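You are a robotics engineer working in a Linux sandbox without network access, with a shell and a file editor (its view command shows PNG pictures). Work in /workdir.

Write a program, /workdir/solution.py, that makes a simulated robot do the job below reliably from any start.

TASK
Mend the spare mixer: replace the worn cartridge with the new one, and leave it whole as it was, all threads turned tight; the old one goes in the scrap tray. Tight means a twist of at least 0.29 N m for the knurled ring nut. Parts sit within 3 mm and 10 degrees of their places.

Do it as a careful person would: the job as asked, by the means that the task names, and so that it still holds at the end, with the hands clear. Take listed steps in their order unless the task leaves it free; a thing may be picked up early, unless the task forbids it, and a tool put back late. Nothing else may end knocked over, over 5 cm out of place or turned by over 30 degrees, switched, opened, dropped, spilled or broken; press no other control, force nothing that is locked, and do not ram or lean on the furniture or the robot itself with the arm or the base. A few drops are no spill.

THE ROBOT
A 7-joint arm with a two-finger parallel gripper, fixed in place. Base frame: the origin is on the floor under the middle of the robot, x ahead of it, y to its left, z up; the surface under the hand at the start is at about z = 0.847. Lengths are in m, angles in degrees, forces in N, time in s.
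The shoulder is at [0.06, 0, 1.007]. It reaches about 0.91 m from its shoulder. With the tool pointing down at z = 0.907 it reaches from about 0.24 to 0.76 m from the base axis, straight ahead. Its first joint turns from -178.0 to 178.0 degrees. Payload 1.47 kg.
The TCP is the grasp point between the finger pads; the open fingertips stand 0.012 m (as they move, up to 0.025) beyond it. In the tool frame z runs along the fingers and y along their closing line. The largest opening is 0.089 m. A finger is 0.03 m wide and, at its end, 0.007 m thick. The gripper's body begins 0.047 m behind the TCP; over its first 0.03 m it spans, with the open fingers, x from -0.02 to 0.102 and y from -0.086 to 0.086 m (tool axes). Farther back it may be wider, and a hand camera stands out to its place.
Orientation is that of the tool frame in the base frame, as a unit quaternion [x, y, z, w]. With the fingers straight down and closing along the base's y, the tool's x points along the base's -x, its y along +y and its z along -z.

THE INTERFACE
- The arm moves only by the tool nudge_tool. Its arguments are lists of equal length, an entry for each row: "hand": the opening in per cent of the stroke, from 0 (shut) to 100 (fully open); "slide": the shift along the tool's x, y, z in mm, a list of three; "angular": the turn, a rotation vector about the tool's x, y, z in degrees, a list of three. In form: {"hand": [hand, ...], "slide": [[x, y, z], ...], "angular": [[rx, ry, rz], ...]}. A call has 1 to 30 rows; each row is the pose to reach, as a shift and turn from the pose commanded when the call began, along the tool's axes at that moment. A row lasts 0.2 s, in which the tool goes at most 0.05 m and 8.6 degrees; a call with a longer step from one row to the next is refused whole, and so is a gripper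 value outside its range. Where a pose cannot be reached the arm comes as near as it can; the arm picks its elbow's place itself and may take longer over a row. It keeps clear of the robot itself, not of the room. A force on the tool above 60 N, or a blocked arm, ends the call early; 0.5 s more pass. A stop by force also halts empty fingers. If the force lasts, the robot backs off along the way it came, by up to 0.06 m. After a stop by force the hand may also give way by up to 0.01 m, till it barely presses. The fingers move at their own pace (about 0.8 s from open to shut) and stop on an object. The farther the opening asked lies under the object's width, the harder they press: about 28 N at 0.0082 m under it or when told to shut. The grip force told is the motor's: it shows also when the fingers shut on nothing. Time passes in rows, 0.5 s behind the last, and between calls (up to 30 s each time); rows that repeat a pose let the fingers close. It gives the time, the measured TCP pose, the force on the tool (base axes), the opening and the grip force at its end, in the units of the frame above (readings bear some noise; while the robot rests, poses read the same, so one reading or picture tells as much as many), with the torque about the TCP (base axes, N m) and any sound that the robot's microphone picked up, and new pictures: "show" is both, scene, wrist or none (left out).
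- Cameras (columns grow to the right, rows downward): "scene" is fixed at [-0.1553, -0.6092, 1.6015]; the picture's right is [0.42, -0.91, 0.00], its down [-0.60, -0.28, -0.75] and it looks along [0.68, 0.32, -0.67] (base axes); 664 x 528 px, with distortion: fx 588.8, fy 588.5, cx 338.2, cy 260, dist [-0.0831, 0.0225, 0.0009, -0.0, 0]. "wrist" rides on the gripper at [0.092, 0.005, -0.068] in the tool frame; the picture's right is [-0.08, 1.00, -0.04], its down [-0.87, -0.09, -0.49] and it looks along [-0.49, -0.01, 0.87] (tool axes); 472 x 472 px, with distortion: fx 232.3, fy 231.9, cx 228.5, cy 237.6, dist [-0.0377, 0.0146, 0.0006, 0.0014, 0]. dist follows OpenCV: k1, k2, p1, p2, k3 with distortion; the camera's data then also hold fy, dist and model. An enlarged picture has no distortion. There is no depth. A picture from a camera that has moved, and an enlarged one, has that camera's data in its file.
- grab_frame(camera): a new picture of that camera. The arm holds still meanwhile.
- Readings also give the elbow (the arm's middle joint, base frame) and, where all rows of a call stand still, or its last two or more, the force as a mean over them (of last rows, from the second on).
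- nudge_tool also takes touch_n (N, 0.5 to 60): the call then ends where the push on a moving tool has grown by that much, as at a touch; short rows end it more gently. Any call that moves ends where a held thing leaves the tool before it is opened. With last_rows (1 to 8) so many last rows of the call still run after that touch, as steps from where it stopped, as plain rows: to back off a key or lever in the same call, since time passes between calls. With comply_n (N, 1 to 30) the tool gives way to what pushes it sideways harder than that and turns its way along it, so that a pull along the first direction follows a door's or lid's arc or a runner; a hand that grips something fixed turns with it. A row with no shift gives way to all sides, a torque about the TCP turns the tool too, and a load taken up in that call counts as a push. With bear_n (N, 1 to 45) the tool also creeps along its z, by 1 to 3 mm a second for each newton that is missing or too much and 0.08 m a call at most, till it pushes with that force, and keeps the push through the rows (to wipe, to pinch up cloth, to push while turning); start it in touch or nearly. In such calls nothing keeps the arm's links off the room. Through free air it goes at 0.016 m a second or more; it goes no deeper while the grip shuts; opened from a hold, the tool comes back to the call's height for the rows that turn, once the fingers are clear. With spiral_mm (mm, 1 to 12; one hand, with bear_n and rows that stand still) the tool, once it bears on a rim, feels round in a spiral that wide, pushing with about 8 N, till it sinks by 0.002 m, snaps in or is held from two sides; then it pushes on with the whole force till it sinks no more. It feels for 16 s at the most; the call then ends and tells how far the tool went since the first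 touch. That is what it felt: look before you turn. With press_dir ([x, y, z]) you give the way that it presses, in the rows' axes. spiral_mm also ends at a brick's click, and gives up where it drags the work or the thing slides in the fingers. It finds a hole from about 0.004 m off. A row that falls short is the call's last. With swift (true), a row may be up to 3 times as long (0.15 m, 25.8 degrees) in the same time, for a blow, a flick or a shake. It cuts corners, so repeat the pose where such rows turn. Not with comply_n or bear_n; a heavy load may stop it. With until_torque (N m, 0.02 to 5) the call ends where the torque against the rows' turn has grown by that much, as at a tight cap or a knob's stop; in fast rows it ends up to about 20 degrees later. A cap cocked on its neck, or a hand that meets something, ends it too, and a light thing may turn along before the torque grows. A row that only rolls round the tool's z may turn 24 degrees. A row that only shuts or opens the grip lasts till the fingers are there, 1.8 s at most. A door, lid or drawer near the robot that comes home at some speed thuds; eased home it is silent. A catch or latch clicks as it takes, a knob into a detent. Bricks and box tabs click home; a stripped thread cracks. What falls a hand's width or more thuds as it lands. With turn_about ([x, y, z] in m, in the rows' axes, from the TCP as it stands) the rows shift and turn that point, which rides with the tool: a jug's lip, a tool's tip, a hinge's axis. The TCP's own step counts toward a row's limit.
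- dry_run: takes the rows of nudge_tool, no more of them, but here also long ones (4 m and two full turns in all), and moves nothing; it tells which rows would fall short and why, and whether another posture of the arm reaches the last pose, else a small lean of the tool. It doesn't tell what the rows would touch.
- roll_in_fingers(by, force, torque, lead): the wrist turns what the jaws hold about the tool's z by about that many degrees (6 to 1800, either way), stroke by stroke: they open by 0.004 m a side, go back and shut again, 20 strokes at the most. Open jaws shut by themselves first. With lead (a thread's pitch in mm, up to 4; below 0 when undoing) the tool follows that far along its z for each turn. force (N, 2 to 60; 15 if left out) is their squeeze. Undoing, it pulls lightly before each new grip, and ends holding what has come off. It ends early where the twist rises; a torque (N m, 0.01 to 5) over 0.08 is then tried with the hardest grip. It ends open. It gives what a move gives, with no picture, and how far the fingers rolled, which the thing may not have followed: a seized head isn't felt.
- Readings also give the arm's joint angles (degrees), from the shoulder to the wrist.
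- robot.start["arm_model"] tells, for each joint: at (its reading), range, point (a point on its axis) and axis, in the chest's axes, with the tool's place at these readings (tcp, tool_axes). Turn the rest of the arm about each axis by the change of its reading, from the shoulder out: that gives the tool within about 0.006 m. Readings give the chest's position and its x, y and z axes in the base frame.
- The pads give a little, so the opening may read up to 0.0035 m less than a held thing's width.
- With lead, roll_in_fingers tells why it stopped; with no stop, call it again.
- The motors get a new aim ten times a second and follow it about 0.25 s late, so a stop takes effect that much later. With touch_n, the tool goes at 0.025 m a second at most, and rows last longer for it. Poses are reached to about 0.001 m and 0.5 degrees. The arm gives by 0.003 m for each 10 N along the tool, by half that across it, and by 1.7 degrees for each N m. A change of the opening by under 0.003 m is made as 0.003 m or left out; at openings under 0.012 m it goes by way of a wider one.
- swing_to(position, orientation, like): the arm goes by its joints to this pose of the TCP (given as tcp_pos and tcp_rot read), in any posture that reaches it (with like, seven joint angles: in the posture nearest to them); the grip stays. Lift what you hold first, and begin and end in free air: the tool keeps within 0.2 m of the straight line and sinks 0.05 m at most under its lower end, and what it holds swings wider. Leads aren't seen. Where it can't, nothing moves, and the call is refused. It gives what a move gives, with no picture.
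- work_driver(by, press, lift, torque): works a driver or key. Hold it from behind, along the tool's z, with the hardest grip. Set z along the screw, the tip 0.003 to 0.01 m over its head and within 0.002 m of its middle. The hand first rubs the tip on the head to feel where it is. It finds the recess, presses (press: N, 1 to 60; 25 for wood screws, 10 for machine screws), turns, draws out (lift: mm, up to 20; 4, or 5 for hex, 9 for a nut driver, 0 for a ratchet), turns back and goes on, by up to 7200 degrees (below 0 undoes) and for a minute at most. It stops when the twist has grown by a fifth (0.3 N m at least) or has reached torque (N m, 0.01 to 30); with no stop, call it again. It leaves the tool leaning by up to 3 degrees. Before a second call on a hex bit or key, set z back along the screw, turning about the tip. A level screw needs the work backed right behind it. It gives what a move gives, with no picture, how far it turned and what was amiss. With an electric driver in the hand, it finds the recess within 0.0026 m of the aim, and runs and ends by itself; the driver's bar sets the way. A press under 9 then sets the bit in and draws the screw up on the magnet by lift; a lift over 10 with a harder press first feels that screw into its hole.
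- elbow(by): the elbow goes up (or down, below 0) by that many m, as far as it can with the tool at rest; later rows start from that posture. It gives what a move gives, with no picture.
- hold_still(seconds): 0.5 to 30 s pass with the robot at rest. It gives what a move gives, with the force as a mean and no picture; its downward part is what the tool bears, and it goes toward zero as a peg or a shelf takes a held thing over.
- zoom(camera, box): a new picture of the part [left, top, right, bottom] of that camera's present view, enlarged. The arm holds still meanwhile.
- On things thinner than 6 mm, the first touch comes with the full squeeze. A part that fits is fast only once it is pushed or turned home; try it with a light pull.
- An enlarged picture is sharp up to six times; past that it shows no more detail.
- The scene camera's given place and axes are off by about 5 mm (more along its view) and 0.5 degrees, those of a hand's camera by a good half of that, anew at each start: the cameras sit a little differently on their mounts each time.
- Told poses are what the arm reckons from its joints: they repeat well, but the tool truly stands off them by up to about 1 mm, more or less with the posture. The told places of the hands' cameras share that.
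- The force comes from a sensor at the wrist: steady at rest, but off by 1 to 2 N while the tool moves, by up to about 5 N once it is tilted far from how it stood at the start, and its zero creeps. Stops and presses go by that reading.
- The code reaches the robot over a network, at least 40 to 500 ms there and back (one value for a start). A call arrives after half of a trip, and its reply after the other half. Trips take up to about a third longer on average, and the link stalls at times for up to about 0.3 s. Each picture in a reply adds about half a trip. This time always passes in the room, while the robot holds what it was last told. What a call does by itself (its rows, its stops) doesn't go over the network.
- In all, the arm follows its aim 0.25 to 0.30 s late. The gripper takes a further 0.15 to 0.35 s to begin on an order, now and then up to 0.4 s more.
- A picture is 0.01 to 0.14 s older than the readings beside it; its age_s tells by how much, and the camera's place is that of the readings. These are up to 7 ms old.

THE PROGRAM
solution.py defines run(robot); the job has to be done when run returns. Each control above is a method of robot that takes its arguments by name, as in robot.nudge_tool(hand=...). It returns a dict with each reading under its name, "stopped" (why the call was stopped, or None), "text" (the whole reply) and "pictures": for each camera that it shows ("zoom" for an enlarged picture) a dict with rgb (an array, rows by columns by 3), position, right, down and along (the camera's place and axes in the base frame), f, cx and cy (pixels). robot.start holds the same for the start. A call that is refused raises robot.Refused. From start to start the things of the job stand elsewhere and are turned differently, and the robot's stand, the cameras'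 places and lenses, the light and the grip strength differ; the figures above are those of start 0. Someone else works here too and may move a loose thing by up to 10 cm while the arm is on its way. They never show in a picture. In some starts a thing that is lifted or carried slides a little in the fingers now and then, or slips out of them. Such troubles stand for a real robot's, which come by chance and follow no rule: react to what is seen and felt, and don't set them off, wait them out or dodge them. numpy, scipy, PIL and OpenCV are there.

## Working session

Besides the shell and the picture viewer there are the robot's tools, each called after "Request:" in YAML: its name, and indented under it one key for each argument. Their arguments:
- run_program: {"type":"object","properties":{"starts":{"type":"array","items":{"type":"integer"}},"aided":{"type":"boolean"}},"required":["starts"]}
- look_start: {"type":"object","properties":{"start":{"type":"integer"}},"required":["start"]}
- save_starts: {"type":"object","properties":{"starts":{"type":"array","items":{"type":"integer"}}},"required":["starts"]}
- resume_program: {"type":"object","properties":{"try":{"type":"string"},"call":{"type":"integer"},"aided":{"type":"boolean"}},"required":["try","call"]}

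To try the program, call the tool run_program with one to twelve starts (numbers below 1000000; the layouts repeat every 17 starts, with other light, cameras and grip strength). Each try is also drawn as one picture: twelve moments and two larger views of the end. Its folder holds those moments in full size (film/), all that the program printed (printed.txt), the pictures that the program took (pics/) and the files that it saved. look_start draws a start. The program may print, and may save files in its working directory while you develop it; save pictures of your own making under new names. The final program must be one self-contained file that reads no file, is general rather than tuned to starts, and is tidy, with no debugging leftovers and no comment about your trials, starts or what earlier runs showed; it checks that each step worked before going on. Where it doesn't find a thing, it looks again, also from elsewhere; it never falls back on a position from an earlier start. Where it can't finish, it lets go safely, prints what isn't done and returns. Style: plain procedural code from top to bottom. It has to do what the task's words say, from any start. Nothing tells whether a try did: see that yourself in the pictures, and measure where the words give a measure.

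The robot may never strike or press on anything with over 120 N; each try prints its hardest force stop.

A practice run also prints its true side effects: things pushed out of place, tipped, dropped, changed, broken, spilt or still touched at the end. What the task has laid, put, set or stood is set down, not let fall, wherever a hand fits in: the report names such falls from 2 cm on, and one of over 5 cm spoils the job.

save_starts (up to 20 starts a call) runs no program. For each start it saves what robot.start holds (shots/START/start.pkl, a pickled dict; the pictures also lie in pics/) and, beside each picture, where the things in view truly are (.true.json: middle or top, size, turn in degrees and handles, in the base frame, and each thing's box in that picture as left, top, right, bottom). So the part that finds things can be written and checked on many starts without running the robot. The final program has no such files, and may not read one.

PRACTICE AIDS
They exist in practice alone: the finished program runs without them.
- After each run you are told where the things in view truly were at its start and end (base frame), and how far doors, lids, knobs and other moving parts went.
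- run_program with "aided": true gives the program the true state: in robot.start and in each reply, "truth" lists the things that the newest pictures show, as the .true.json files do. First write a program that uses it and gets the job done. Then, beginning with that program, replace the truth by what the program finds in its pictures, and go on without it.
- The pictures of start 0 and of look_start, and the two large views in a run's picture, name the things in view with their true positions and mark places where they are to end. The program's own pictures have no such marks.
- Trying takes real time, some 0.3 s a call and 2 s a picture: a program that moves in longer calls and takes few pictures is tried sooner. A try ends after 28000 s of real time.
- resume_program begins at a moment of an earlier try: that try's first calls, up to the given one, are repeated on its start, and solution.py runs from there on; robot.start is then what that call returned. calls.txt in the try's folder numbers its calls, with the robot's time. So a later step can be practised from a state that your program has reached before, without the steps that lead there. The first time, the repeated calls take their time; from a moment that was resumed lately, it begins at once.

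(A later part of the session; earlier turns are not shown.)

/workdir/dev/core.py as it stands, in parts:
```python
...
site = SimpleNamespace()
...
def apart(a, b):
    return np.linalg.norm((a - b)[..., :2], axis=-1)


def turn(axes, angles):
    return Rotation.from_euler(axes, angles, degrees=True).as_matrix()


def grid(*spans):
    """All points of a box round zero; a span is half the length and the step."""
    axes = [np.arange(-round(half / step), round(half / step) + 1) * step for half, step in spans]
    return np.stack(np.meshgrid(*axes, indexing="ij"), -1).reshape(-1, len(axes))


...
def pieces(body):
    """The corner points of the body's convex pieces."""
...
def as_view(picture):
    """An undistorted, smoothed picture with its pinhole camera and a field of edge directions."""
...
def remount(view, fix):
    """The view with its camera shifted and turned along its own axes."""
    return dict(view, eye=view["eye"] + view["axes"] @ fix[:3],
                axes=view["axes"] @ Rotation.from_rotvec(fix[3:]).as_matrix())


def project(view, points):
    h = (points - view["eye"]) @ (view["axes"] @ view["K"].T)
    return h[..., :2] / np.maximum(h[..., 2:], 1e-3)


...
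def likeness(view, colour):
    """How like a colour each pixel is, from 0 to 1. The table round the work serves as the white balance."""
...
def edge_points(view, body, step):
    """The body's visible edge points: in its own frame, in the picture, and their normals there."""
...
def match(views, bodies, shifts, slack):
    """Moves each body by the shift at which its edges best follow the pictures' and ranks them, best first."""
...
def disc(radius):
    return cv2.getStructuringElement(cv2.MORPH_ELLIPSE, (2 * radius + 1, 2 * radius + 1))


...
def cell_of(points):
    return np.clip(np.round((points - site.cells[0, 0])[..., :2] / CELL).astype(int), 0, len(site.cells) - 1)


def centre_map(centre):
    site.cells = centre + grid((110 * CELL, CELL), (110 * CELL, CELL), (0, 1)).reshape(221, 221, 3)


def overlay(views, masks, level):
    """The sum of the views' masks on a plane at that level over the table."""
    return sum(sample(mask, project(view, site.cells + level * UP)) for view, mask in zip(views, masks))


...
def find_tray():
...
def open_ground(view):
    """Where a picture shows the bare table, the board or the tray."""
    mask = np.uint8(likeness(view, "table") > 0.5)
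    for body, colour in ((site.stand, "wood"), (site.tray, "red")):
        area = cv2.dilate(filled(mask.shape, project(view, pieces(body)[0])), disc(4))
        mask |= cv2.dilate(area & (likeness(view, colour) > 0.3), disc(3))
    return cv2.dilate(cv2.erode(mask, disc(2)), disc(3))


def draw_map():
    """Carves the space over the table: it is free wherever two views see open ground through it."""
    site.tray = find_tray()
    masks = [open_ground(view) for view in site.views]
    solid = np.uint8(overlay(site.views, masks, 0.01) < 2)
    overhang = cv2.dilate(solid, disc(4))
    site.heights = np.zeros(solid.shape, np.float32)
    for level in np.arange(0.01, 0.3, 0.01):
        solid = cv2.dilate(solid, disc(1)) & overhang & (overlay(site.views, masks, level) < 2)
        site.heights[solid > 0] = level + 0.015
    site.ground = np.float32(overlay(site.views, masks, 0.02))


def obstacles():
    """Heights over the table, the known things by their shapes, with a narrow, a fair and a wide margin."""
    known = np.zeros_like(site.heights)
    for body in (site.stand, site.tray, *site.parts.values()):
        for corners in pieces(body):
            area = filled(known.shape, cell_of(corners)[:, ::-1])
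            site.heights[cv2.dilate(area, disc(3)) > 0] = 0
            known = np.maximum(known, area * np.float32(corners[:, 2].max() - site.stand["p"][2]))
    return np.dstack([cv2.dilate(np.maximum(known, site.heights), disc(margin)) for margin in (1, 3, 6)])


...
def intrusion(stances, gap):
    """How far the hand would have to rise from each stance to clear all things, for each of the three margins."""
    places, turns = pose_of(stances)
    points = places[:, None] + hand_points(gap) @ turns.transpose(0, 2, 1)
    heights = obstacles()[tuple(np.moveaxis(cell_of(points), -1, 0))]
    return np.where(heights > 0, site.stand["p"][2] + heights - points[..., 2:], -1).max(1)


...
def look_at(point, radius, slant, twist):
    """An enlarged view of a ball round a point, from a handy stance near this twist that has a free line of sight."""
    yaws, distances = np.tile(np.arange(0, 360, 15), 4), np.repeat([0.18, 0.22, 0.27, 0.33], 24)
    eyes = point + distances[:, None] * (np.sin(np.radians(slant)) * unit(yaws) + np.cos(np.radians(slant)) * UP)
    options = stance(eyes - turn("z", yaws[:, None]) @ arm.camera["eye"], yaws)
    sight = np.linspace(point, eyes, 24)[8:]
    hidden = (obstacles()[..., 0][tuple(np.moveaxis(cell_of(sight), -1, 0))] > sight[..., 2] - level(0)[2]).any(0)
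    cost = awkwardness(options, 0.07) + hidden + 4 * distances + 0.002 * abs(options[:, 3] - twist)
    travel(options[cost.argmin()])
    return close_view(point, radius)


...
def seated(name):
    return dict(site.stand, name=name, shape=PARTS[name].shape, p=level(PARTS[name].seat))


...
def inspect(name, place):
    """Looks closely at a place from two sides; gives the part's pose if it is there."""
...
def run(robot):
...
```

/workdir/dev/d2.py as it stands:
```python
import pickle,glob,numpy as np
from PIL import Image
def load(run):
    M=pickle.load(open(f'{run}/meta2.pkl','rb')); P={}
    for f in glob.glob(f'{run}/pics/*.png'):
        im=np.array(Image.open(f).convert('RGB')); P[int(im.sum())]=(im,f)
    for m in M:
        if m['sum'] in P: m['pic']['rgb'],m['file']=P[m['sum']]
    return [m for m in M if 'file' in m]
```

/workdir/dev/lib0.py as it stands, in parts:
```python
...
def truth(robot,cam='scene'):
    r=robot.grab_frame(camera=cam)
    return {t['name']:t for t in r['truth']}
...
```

View /workdir/dev/v.png

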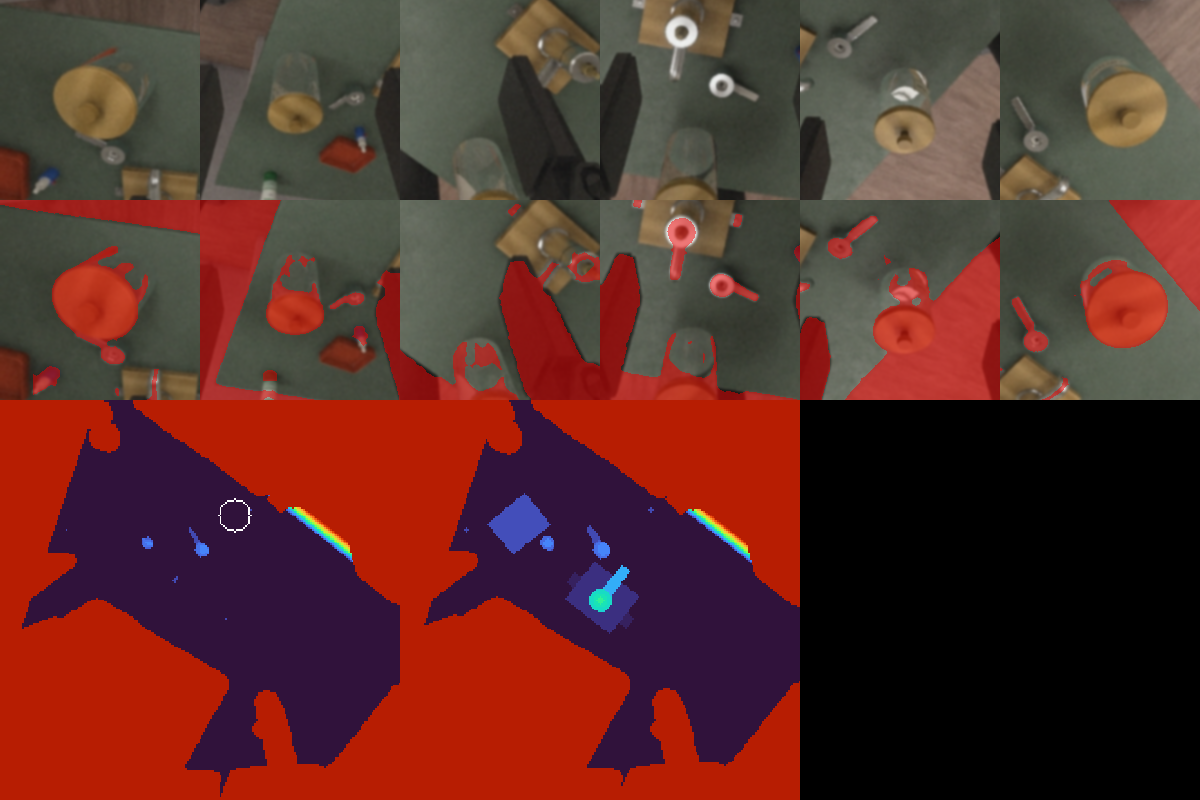

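```bash
cd /workdir && ls -la shots/0/pics; python3 - <<'E'
import json,glob,cv2,numpy as np,collections,pickle
seen=collections.defaultdict(list)
fs=glob.glob('shots/*/pics/000_scene.true.json'); print(len(fs))
for f in fs:
    t=json.load(open(f)); im=cv2.imread(f.replace('.true.json','.png'))
    t=t if isinstance(t,list) else t['things']
    for x in t:
        if 'box' in x and 'centre' in x and not any(k in x['name'] for k in ('cartridge','shroud','lever','tray','nut')):
            l,tp,r,b=x['box']; c=(l+r)//2,(tp+b)//2; h=max(r-l,b-tp)//2+6
            seen[x['name']].append((x['size'],cv2.resize(cv2.getRectSubPix(im,(2*h,2*h),c),(120,120))))
ims=[]
for n,v in seen.items():
    print(n,len(v),v[0][0]); ims+=[x[1] for x in v[:2]]
ims+=[ims[0]*0]*(-len(ims)%10)
cv2.imwrite('dev/v.png',np.vstack([np.hstack(ims[i:i+10]) for i in range(0,len(ims),10)]))
names=collections.Counter()
for f in glob.glob('runs/*/meta2.pkl'):
    names.update({t['name'] for m in pickle.load(open(f,'rb')) for t in (m.get('truth') or [])})
print(names)
E
```

```text
total 804
drwxr-xr-x 2 agent agent   4096 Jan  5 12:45 .
drwxr-xr-x 3 agent agent   4096 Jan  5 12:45 ..
-rw-r--r-- 1 agent agent    274 Jan  1  1970 000_scene.json
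-rw-r--r-- 1 agent agent 479063 Jan  1  1970 000_scene.png
-rw-r--r-- 1 agent agent    994 Jan  1  1970 000_scene.true.json
-rw-r--r-- 1 agent agent    278 Jan  1  1970 000_wrist.json
-rw-r--r-- 1 agent agent 316804 Jan  1  1970 000_wrist.png
-rw-r--r-- 1 agent agent    960 Jan  1  1970 000_wrist.true.json
20
cotton ball jar 1 [0.103, 0.103, 0.149]
cream cleanser 4 [0.078, 0.045, 0.209]
deodorant can 3 [0.049, 0.049, 0.17]
plaster box 2 [0.101, 0.021, 0.121]
mini shower gel 1 [0.038, 0.038, 0.093]
soap refill bottle 1 [0.077, 0.054, 0.186]
toothpaste tube 1 [0.052, 0.033, 0.152]
hand cream tube 1 [0.065, 0.042, 0.147]
bath salt box 2 [0.1, 0.019, 0.093]
shampoo bottle 1 [0.079, 0.048, 0.249]
toothbrush cup 1 [0.069, 0.067, 0.093]
Counter({'mixer lever': 8, 'scrap tray': 8, 'chrome shroud': 8, 'new cartridge': 8, 'leaflet': 8, 'worn cartridge': 8, 'knurled ring nut': 6, 'toothpaste tube': 2, 'mini shower gel': 2, 'deodorant can': 2, 'shampoo bottle': 2, 'hand cream tube': 2, 'mini lotion': 2, 'soap refill bottle': 1, 'plaster box': 1, 'cotton ball jar': 1, 'spray bottle': 1, 'bath salt box': 1})
```

View /workdir/dev/v.png

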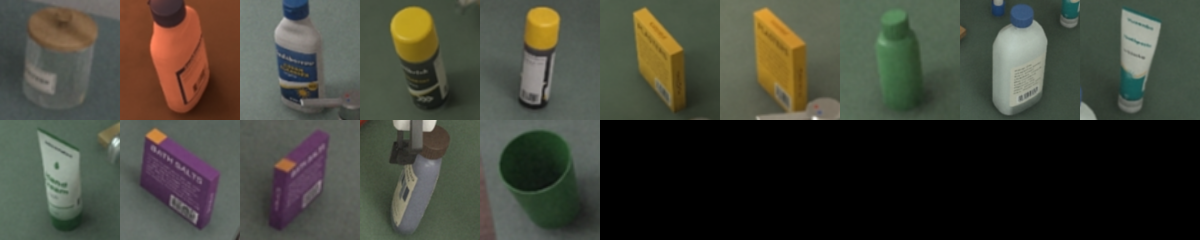

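```bash
cd /workdir && python3 - <<'E'
import json,glob,cv2,numpy as np
ims=[]
for s in list(range(18))+[19,20]:
    im=cv2.resize(cv2.imread(f'shots/{s}/pics/000_scene.png'),(166,132),interpolation=cv2.INTER_AREA); w=cv2.resize(cv2.imread(f'shots/{s}/pics/000_wrist.png'),(74,132),interpolation=cv2.INTER_AREA)
    cv2.putText(im,str(s),(2,14),0,0.5,(0,255,255),1); ims.append(np.hstack([im,w]))
cv2.imwrite('dev/v.png',np.vstack([np.hstack(ims[i:i+5]) for i in range(0,20,5)]))
E
```

```text
(no output)
```

View /workdir/dev/v.png

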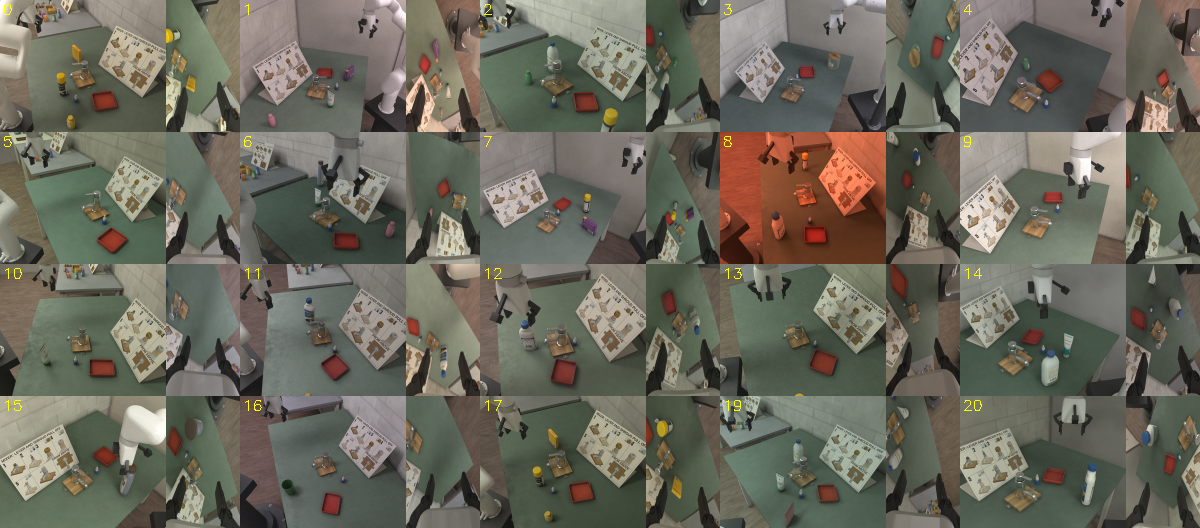

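```bash
cd /workdir && python3 - <<'E'
s=open('dev/core.py').read()
def rep(a,b,n=1):
    global s
    assert s.count(a)==n,(a,s.count(a))
    s=s.replace(a,b)
rep('''def centre_map(centre):''','''def lookup(chart, points):
    return chart[tuple(np.moveaxis(cell_of(points), -1, 0))]


def centre_map(centre):''')
rep('''obstacles()[tuple(np.moveaxis(cell_of(points), -1, 0))]''','''lookup(obstacles(), points)''')
rep('''(obstacles()[..., 0][tuple(np.moveaxis(cell_of(sight), -1, 0))] > ''','''(lookup(obstacles(), sight)[..., 0] > ''')
i=s.index('def draw_map(');j=s.index('def obstacles')
s=s[:i]+'''def afloat(masks, free, level):
    """Where something at this level hides free ground in two views: the lid of a glass jar, say."""
    unfingered, votes = cv2.erode(np.max(masks, 0), disc(4)), 0
    for view, mask in zip(site.views, masks):
        behind = site.cells + (site.cells - view["eye"]) * level / (view["eye"][2] - site.cells[0, 0, 2] - level)
        votes += overlay([view], [unfingered & ~mask], level) & lookup(free, behind)
    return cv2.dilate(cv2.erode(np.uint8((votes >= 2) & (overlay(site.views, masks, level) == 0)), disc(2)), disc(4))


def draw_map():
    """Carves the space over the table: it is free wherever two views see open ground through it."""
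    site.tray = find_tray()
    masks = [open_ground(view) for view in site.views]
    solid = np.uint8(overlay(site.views, masks, 0.01) < 2)
    free, overhang = 1 - solid, cv2.dilate(solid, disc(4))
    site.heights = np.zeros(solid.shape, np.float32)
    for level in np.arange(0.01, 0.3, 0.01):
        solid = cv2.dilate(solid, disc(1)) & overhang | afloat(masks, free, level)
        solid &= overlay(site.views, masks, level) < 2
        site.heights[solid > 0] = level + 0.015
    site.ground = np.float32(overlay(site.views, masks, 0.02))


'''+s[j:]
open('dev/core.py','w').write(s)
E
cat > dev/t4.py <<'E'
import sys,glob,time; sys.path.insert(0,'/workdir/dev')
from multiprocessing import Pool
import numpy as np, cv2
import core as C
from d2 import load
def one(run):
    cv2.setNumThreads(1)
    M=load(run); first=[]; last=M[-1]
    for m in M:
        if 'inspect' in m['tag']: last=m; break
        if m['tag'].startswith('survey'): first.append(m)
    C.site.views=[C.remount(C.as_view(m['pic']),last['mount']) for m in first[-6:]]
    C.site.stand=st=last['stand']; C.site.parts={n:C.seated(n) for n in ('lever','shroud')}; C.centre_map(st['p'])
    keep=C.afloat; C.afloat=lambda *a:0; C.draw_map(); old=C.obstacles()[...,0]; C.afloat=keep
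    t=time.process_time(); C.draw_map(); t=time.process_time()-t; new=C.obstacles()[...,0]
    im=cv2.applyColorMap(np.uint8(new/0.33*255),cv2.COLORMAP_TURBO); ch=np.uint8(new>old+0.02); im[(cv2.dilate(ch,C.disc(1))-ch)>0]=255
    txt=''
    for t_ in {x['name']:x for m in first for x in (m['truth'] or []) if 'foot_top_z' in x and not any(k in x['name'] for k in ('cartridge','shroud','lever','tray','nut','leaf'))}.values():
        g=C.grid((0.35,0.35),(0.35,0.35),(0,1))*t_['size']@C.turn('z',t_['yaw']).T+t_['centre']
        h=C.lookup(new,g); txt+=f" {t_['name']} {1000*(h.min()-t_['size'][2]):.0f}/{1000*(h.max()-t_['size'][2]):.0f}"
    cv2.putText(im,run.split('/')[-1].replace('start',''),(30,40),0,0.4,(255,255,255),1)
    return im[25:-25,25:-25],txt and run[-11:]+txt+f' t{t:.1f}'
if __name__=='__main__':
    runs=sorted(r for a in sys.argv[1:] for r in glob.glob(f'/workdir/runs/{a}*'))
    with Pool(2) as p: R=p.map(one,runs)
    ims=[r[0] for r in R]; ims+=[ims[0]*0]*(-len(ims)%8)
    print('\n'.join(r[1] for r in R if r[1]))
    cv2.imwrite('/workdir/dev/v.png',np.vstack([np.hstack(ims[i:i+8]) for i in range(0,len(ims),8)]))
E
OMP_NUM_THREADS=1 python3 dev/t4.py 015 016 017 018 013_start42 013_start36 013_start37
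```

```text
18_start102 deodorant can 15/35 bath salt box 22/202 spray bottle 27/27 t1.1
18_start103 mini lotion 9/19 shampoo bottle 0/60 mini shower gel 209/209 t1.2
18_start104 mini shower gel -18/22 soap refill bottle -36/94 deodorant can 131/131 t1.2
18_start106 plaster box 178/178 t1.2
18_start108 hand cream tube -135/-110 mini lotion 3/213 t1.2
18_start110 cotton ball jar -5/45 toothpaste tube 145/145 hand cream tube 169/169 t1.2
18_start112 toothpaste tube -177/8 t1.1
```

View /workdir/dev/v.png

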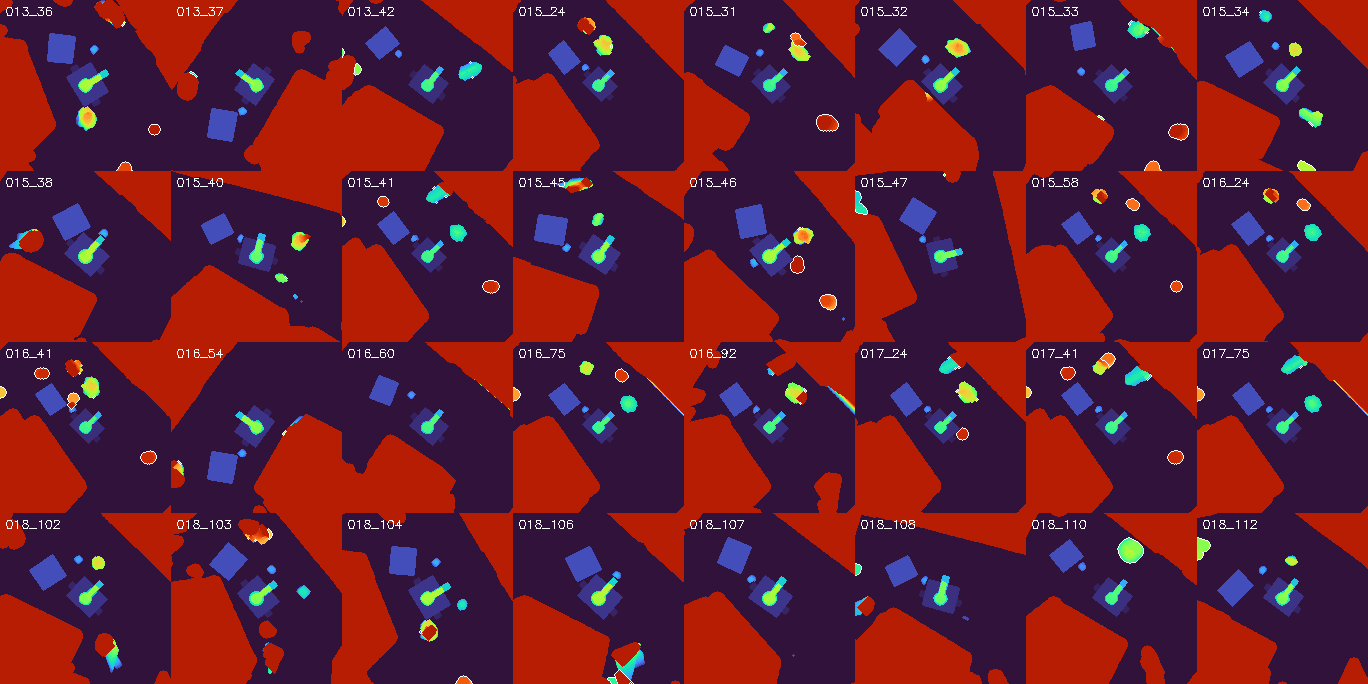

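```bash
cd /workdir && cat > dev/t5.py <<'E'
import sys; sys.path.insert(0,'/workdir/dev')
from d2 import load
import numpy as np, cv2, core as C
rows=[]
for a in sys.argv[1:]:
    run,key=a.split(':'); M=load('/workdir/runs/'+run); first=[]; last=M[-1]
    for m in M:
        if 'inspect' in m['tag']: last=m; break
        if m['tag'].startswith('survey'): first.append(m)
    C.site.stand=st=last['stand']; C.site.tray=last['tray']; C.centre_map(st['p'])
    c=np.array([t['centre'] for m in M for t in (m['truth'] or []) if key in t['name']][0]); ims=[]
    for m in first[-6:]:
        v=C.remount(C.as_view(m['pic']),last['mount']); g=C.open_ground(v)
        x,y=np.clip(C.project(v,c).astype(int)-85,0,np.array(g.shape[::-1])-170)
        o=v['tone'].astype(np.uint8); o[(cv2.dilate(g,C.disc(1))-g)>0]=(255,0,0)
        ims.append(o[y:y+170,x:x+170])
    rows.append(np.hstack(ims))
cv2.imwrite('/workdir/dev/v.png',np.vstack(rows)[...,::-1])
E
python3 dev/t5.py 018_start108:cream 018_start112:tooth 018_start104:soap
```

```text
(no output)
```

View /workdir/dev/v.png

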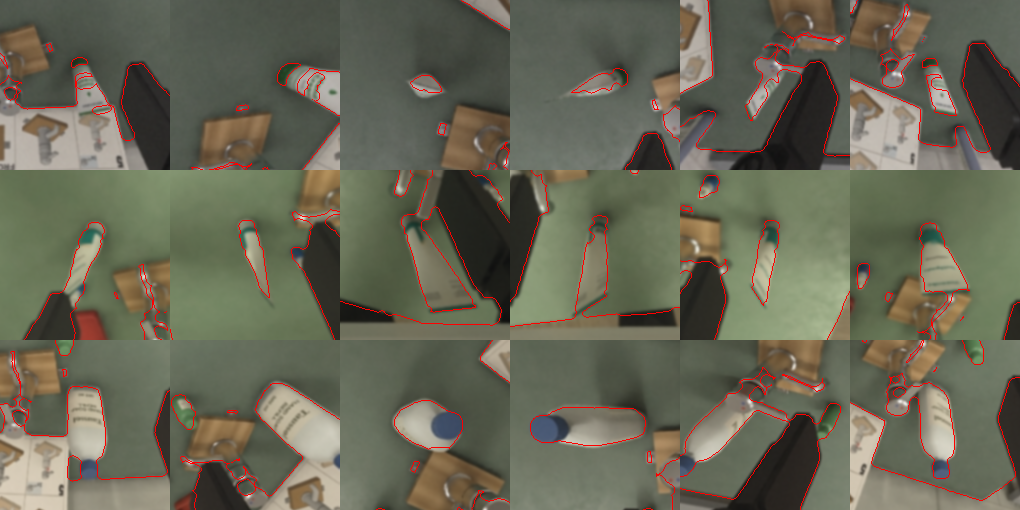

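```bash
cd /workdir && python3 - <<'E'
s=open('dev/core.py').read()
def rep(a,b,n=1):
    global s
    assert s.count(a)==n,(a,s.count(a))
    s=s.replace(a,b)
rep('''    mask = np.uint8(likeness(view, "table") > 0.5)
''','''    mask = np.uint8((likeness(view, "table") > 0.5) & (np.linalg.norm(view["edges"], axis=2) < 0.65))
''')
rep('''    return cv2.dilate(cv2.erode(mask, disc(2)), disc(3))''','''    return cv2.dilate(cv2.erode(mask, disc(3)), disc(4))''')
rep('''        solid = cv2.dilate(solid, disc(1)) & overhang | afloat(masks, free, level)
''','''        solid = cv2.dilate(solid, disc(1)) & overhang | (level < 0.19 and afloat(masks, free, level))
''')
open('dev/core.py','w').write(s)
E
OMP_NUM_THREADS=1 python3 dev/t4.py 015 016 017 018 013_start42 013_start36 013_start37
```

```text
18_start102 deodorant can 15/35 bath salt box 22/202 spray bottle 27/27 t0.8
18_start103 mini lotion -1/19 shampoo bottle 0/60 mini shower gel 209/209 t0.9
18_start104 mini shower gel -8/22 soap refill bottle -26/94 deodorant can 131/131 t0.9
18_start106 plaster box 178/178 t0.8
18_start108 hand cream tube -100/20 mini lotion 213/213 t0.9
18_start110 cotton ball jar -5/45 toothpaste tube 145/145 hand cream tube 169/169 t0.8
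18_start112 toothpaste tube -62/18 t0.8
```

View /workdir/dev/v.png

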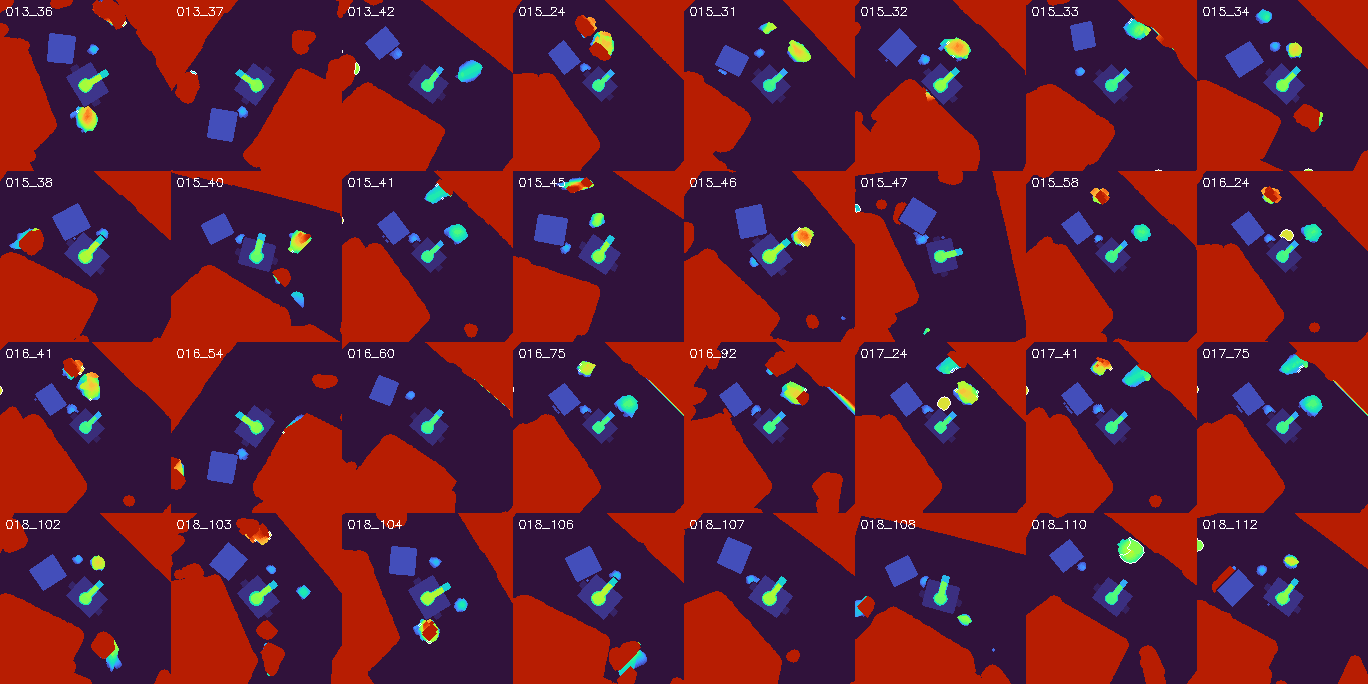

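```bash
cd /workdir && python3 - <<'E'
s=open('dev/core.py').read()
def rep(a,b,n=1):
    global s
    assert s.count(a)==n,(a,s.count(a))
    s=s.replace(a,b)
rep('''mask |= cv2.dilate(area & (likeness(view, colour) > 0.3), disc(3))''','''mask |= cv2.dilate(area & (likeness(view, colour) > 0.3), disc(5))''')
rep('''    return cv2.dilate(cv2.erode(np.uint8((votes >= 2) & (overlay(site.views, masks, level) == 0)), disc(2)), disc(4))''',
'''    return cv2.dilate(cv2.erode(np.uint8((votes >= 2) & (overlay(site.views, masks, level) == 0)), disc(4)), disc(6))''')
rep('''    return cv2.dilate(cv2.erode(mask, disc(3)), disc(4))''','''    return cv2.dilate(cv2.erode(mask, disc(2)), disc(3))''')
open('dev/core.py','w').write(s)
E
OMP_NUM_THREADS=1 python3 dev/t4.py 015_start47 016_start24 017_start24 015_start31 018_start112 018_start108 018_start110 018_start104
cat > dev/t6.py <<'E'
# replay inspect() on saved view pairs that have truth
import sys,glob,re; sys.path.insert(0,'/workdir/dev')
from multiprocessing import Pool
import numpy as np, cv2, core as C
from d2 import load
def one(run):
    cv2.setNumThreads(1); M=load(run); out=[]; done=set(); truth={}
    for a,b in zip(M,M[1:]):
        truth.update({t['name']:t for m in (a,b) for t in (m['truth'] or [])})
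        if not(a['tag'].startswith('inspect') and a['tag']==b['tag']): continue
        name,place=re.match(r'inspect\((.*?), (\[.*\])\)',a['tag']).groups(); place=np.array(eval(place))
        t=[v for k,v in truth.items() if name in k]
        if not t: continue
        t=t[0]; near=C.apart(place,np.array(t['centre']))<(0.055 if name=='lever' else 0.035)
        key=(name,tuple(np.round(place[:2]/0.02)),t['tilt']//10,t['yaw']//20)
        if key in done or near and t['tilt']<5: continue
        done.add(key)
        C.site.stand=a['stand']; C.site.tray=a['tray']; C.site.parts=a['parts']; C.site.swerve=0; C.centre_map(a['stand']['p'])
        views=[C.remount(C.as_view(m['pic']),m['mount']) for m in (a,b)]; it=iter(views)
        C.jaws=lambda g:0; C.look_at=lambda *x:next(it); fits=[]; keep=C.refine
        C.refine=lambda *x:(fits.append(keep(*x)),fits[-1])[1]
        C.inspect(name,place); C.refine=keep
        best={}
        for f in fits: best[f['tilt']]=max(best.get(f['tilt'],0),round(f['score'],2))
        f=max(fits,key=lambda f:f['score']); ims=[]
        for v in views:
            im=v['tone'].astype(np.uint8)
            for u in C.edge_points(v,f,1.5)[1]: cv2.circle(im,(int(u[0]),int(u[1])),1,(255,0,0),-1)
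            c=C.project(v,np.vstack(C.pieces(f)).mean(0)); ims.append(cv2.resize(cv2.getRectSubPix(im,(300,300),(float(c[0]),float(c[1]))),(200,200),interpolation=cv2.INTER_AREA))
        out.append((near,f"{run[-3:]} {name[:4]} {t['tilt']} "+' '.join(f'{k}:{v}' for k,v in sorted(best.items())),np.vstack(ims),f['score']))
    return out
if __name__=='__main__':
    runs=sorted(r for a in sys.argv[1:] for r in glob.glob(f'/workdir/runs/{a}*'))
    with Pool(2) as p: R=sum(p.map(one,runs),[])
    R.sort(key=lambda r:r[3])
    print('there:\n'+'\n'.join(r[1] for r in R if r[0])); print('absent:',[f'{r[1][:8]} {r[3]:.2f}' for r in R if not r[0]][-10:])
    cv2.imwrite('/workdir/dev/v.png',np.hstack([r[2] for r in R if r[0]][:6])[...,::-1])
E
cp dev/v.png dev/v1.png; OMP_NUM_THREADS=1 python3 dev/t6.py 018; python3 -c "
import cv2,numpy as np
a=cv2.imread('dev/v1.png');b=cv2.imread('dev/v.png');cv2.imwrite('dev/v.png',np.vstack([cv2.resize(a,(1200,150)),b]))"
```

```text
18_start104 mini shower gel -8/22 soap refill bottle -26/94 deodorant can 131/131 t0.8
18_start108 hand cream tube -80/20 mini lotion 213/213 t0.8
18_start110 cotton ball jar -5/45 toothpaste tube 145/145 hand cream tube 169/169 t0.8
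18_start112 toothpaste tube -62/18 t0.8
there:
108 new  180 0:0.17 90:0.17
112 new  180 0:0.11 90:0.19
112 new  180 0:0.2 90:0.2
112 new  180 0:0.21 90:0.19
112 new  180 0:0.22 90:0.2
108 new  180 0:0.18 90:0.22
108 new  180 0:0.23 90:0.19
110 leve 90 0:0.27 90:0.35 183:0.34
110 leve 176 0:0.2 90:0.34 183:0.49
106 leve 90 0:0.33 90:0.51 183:0.35
106 leve 81 0:0.33 90:0.58 183:0.47
106 leve 90 0:0.39 90:0.62 183:0.52
103 leve 90 0:0.35 90:0.64 183:0.37
107 leve 90 0:0.32 90:0.64 183:0.43
110 leve 90 0:0.32 90:0.66 183:0.37
103 leve 163 0:0.43 90:0.48 183:0.69
103 leve 90 0:0.35 90:0.7 183:0.31
103 leve 165 0:0.48 90:0.51 183:0.71
104 new  90 0:0.24 90:0.72
103 leve 90 0:0.33 90:0.75 183:0.35
108 new  90 0:0.36 90:0.79
112 new  90 0:0.35 90:0.79
103 leve 180 0:0.42 90:0.44 183:0.79
110 leve 90 0:0.47 90:0.79 183:0.48
103 leve 90 0:0.36 90:0.79 183:0.43
107 leve 176 0:0.44 90:0.43 183:0.8
110 leve 176 0:0.41 90:0.49 183:0.8
102 worn 90 0:0.36 90:0.81
103 leve 176 0:0.49 90:0.48 183:0.82
107 leve 90 0:0.37 90:0.83 183:0.49
106 leve 176 0:0.35 90:0.52 183:0.83
110 leve 90 0:0.4 90:0.83 183:0.52
103 leve 176 0:0.42 90:0.44 183:0.83
103 leve 166 0:0.45 90:0.51 183:0.85
103 leve 90 0:0.41 90:0.85 183:0.46
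110 shro 90 0:0.2 90:0.85 180:0.25
110 leve 90 0:0.41 90:0.86 183:0.47
104 leve 176 0:0.36 90:0.47 183:0.87
108 new  90 0:0.31 90:0.89
108 new  90 0:0.43 90:0.89
107 leve 90 0:0.43 90:0.9 183:0.59
108 worn 90 0:0.36 90:0.92
110 shro 90 0:0.23 90:0.92 180:0.24
107 leve 165 0:0.48 90:0.53 183:0.95
107 leve 90 0:0.43 90:0.95 183:0.55
110 leve 176 0:0.5 90:0.48 183:0.97
104 leve 90 0:0.42 90:0.98 183:0.44
absent: ['110 leve 0.33', '104 new  0.34', '104 leve 0.38', '107 leve 0.41', '103 leve 0.44', '103 leve 0.47', '103 leve 0.50', '103 leve 0.50', '103 leve 0.53', '103 leve 0.56']
```

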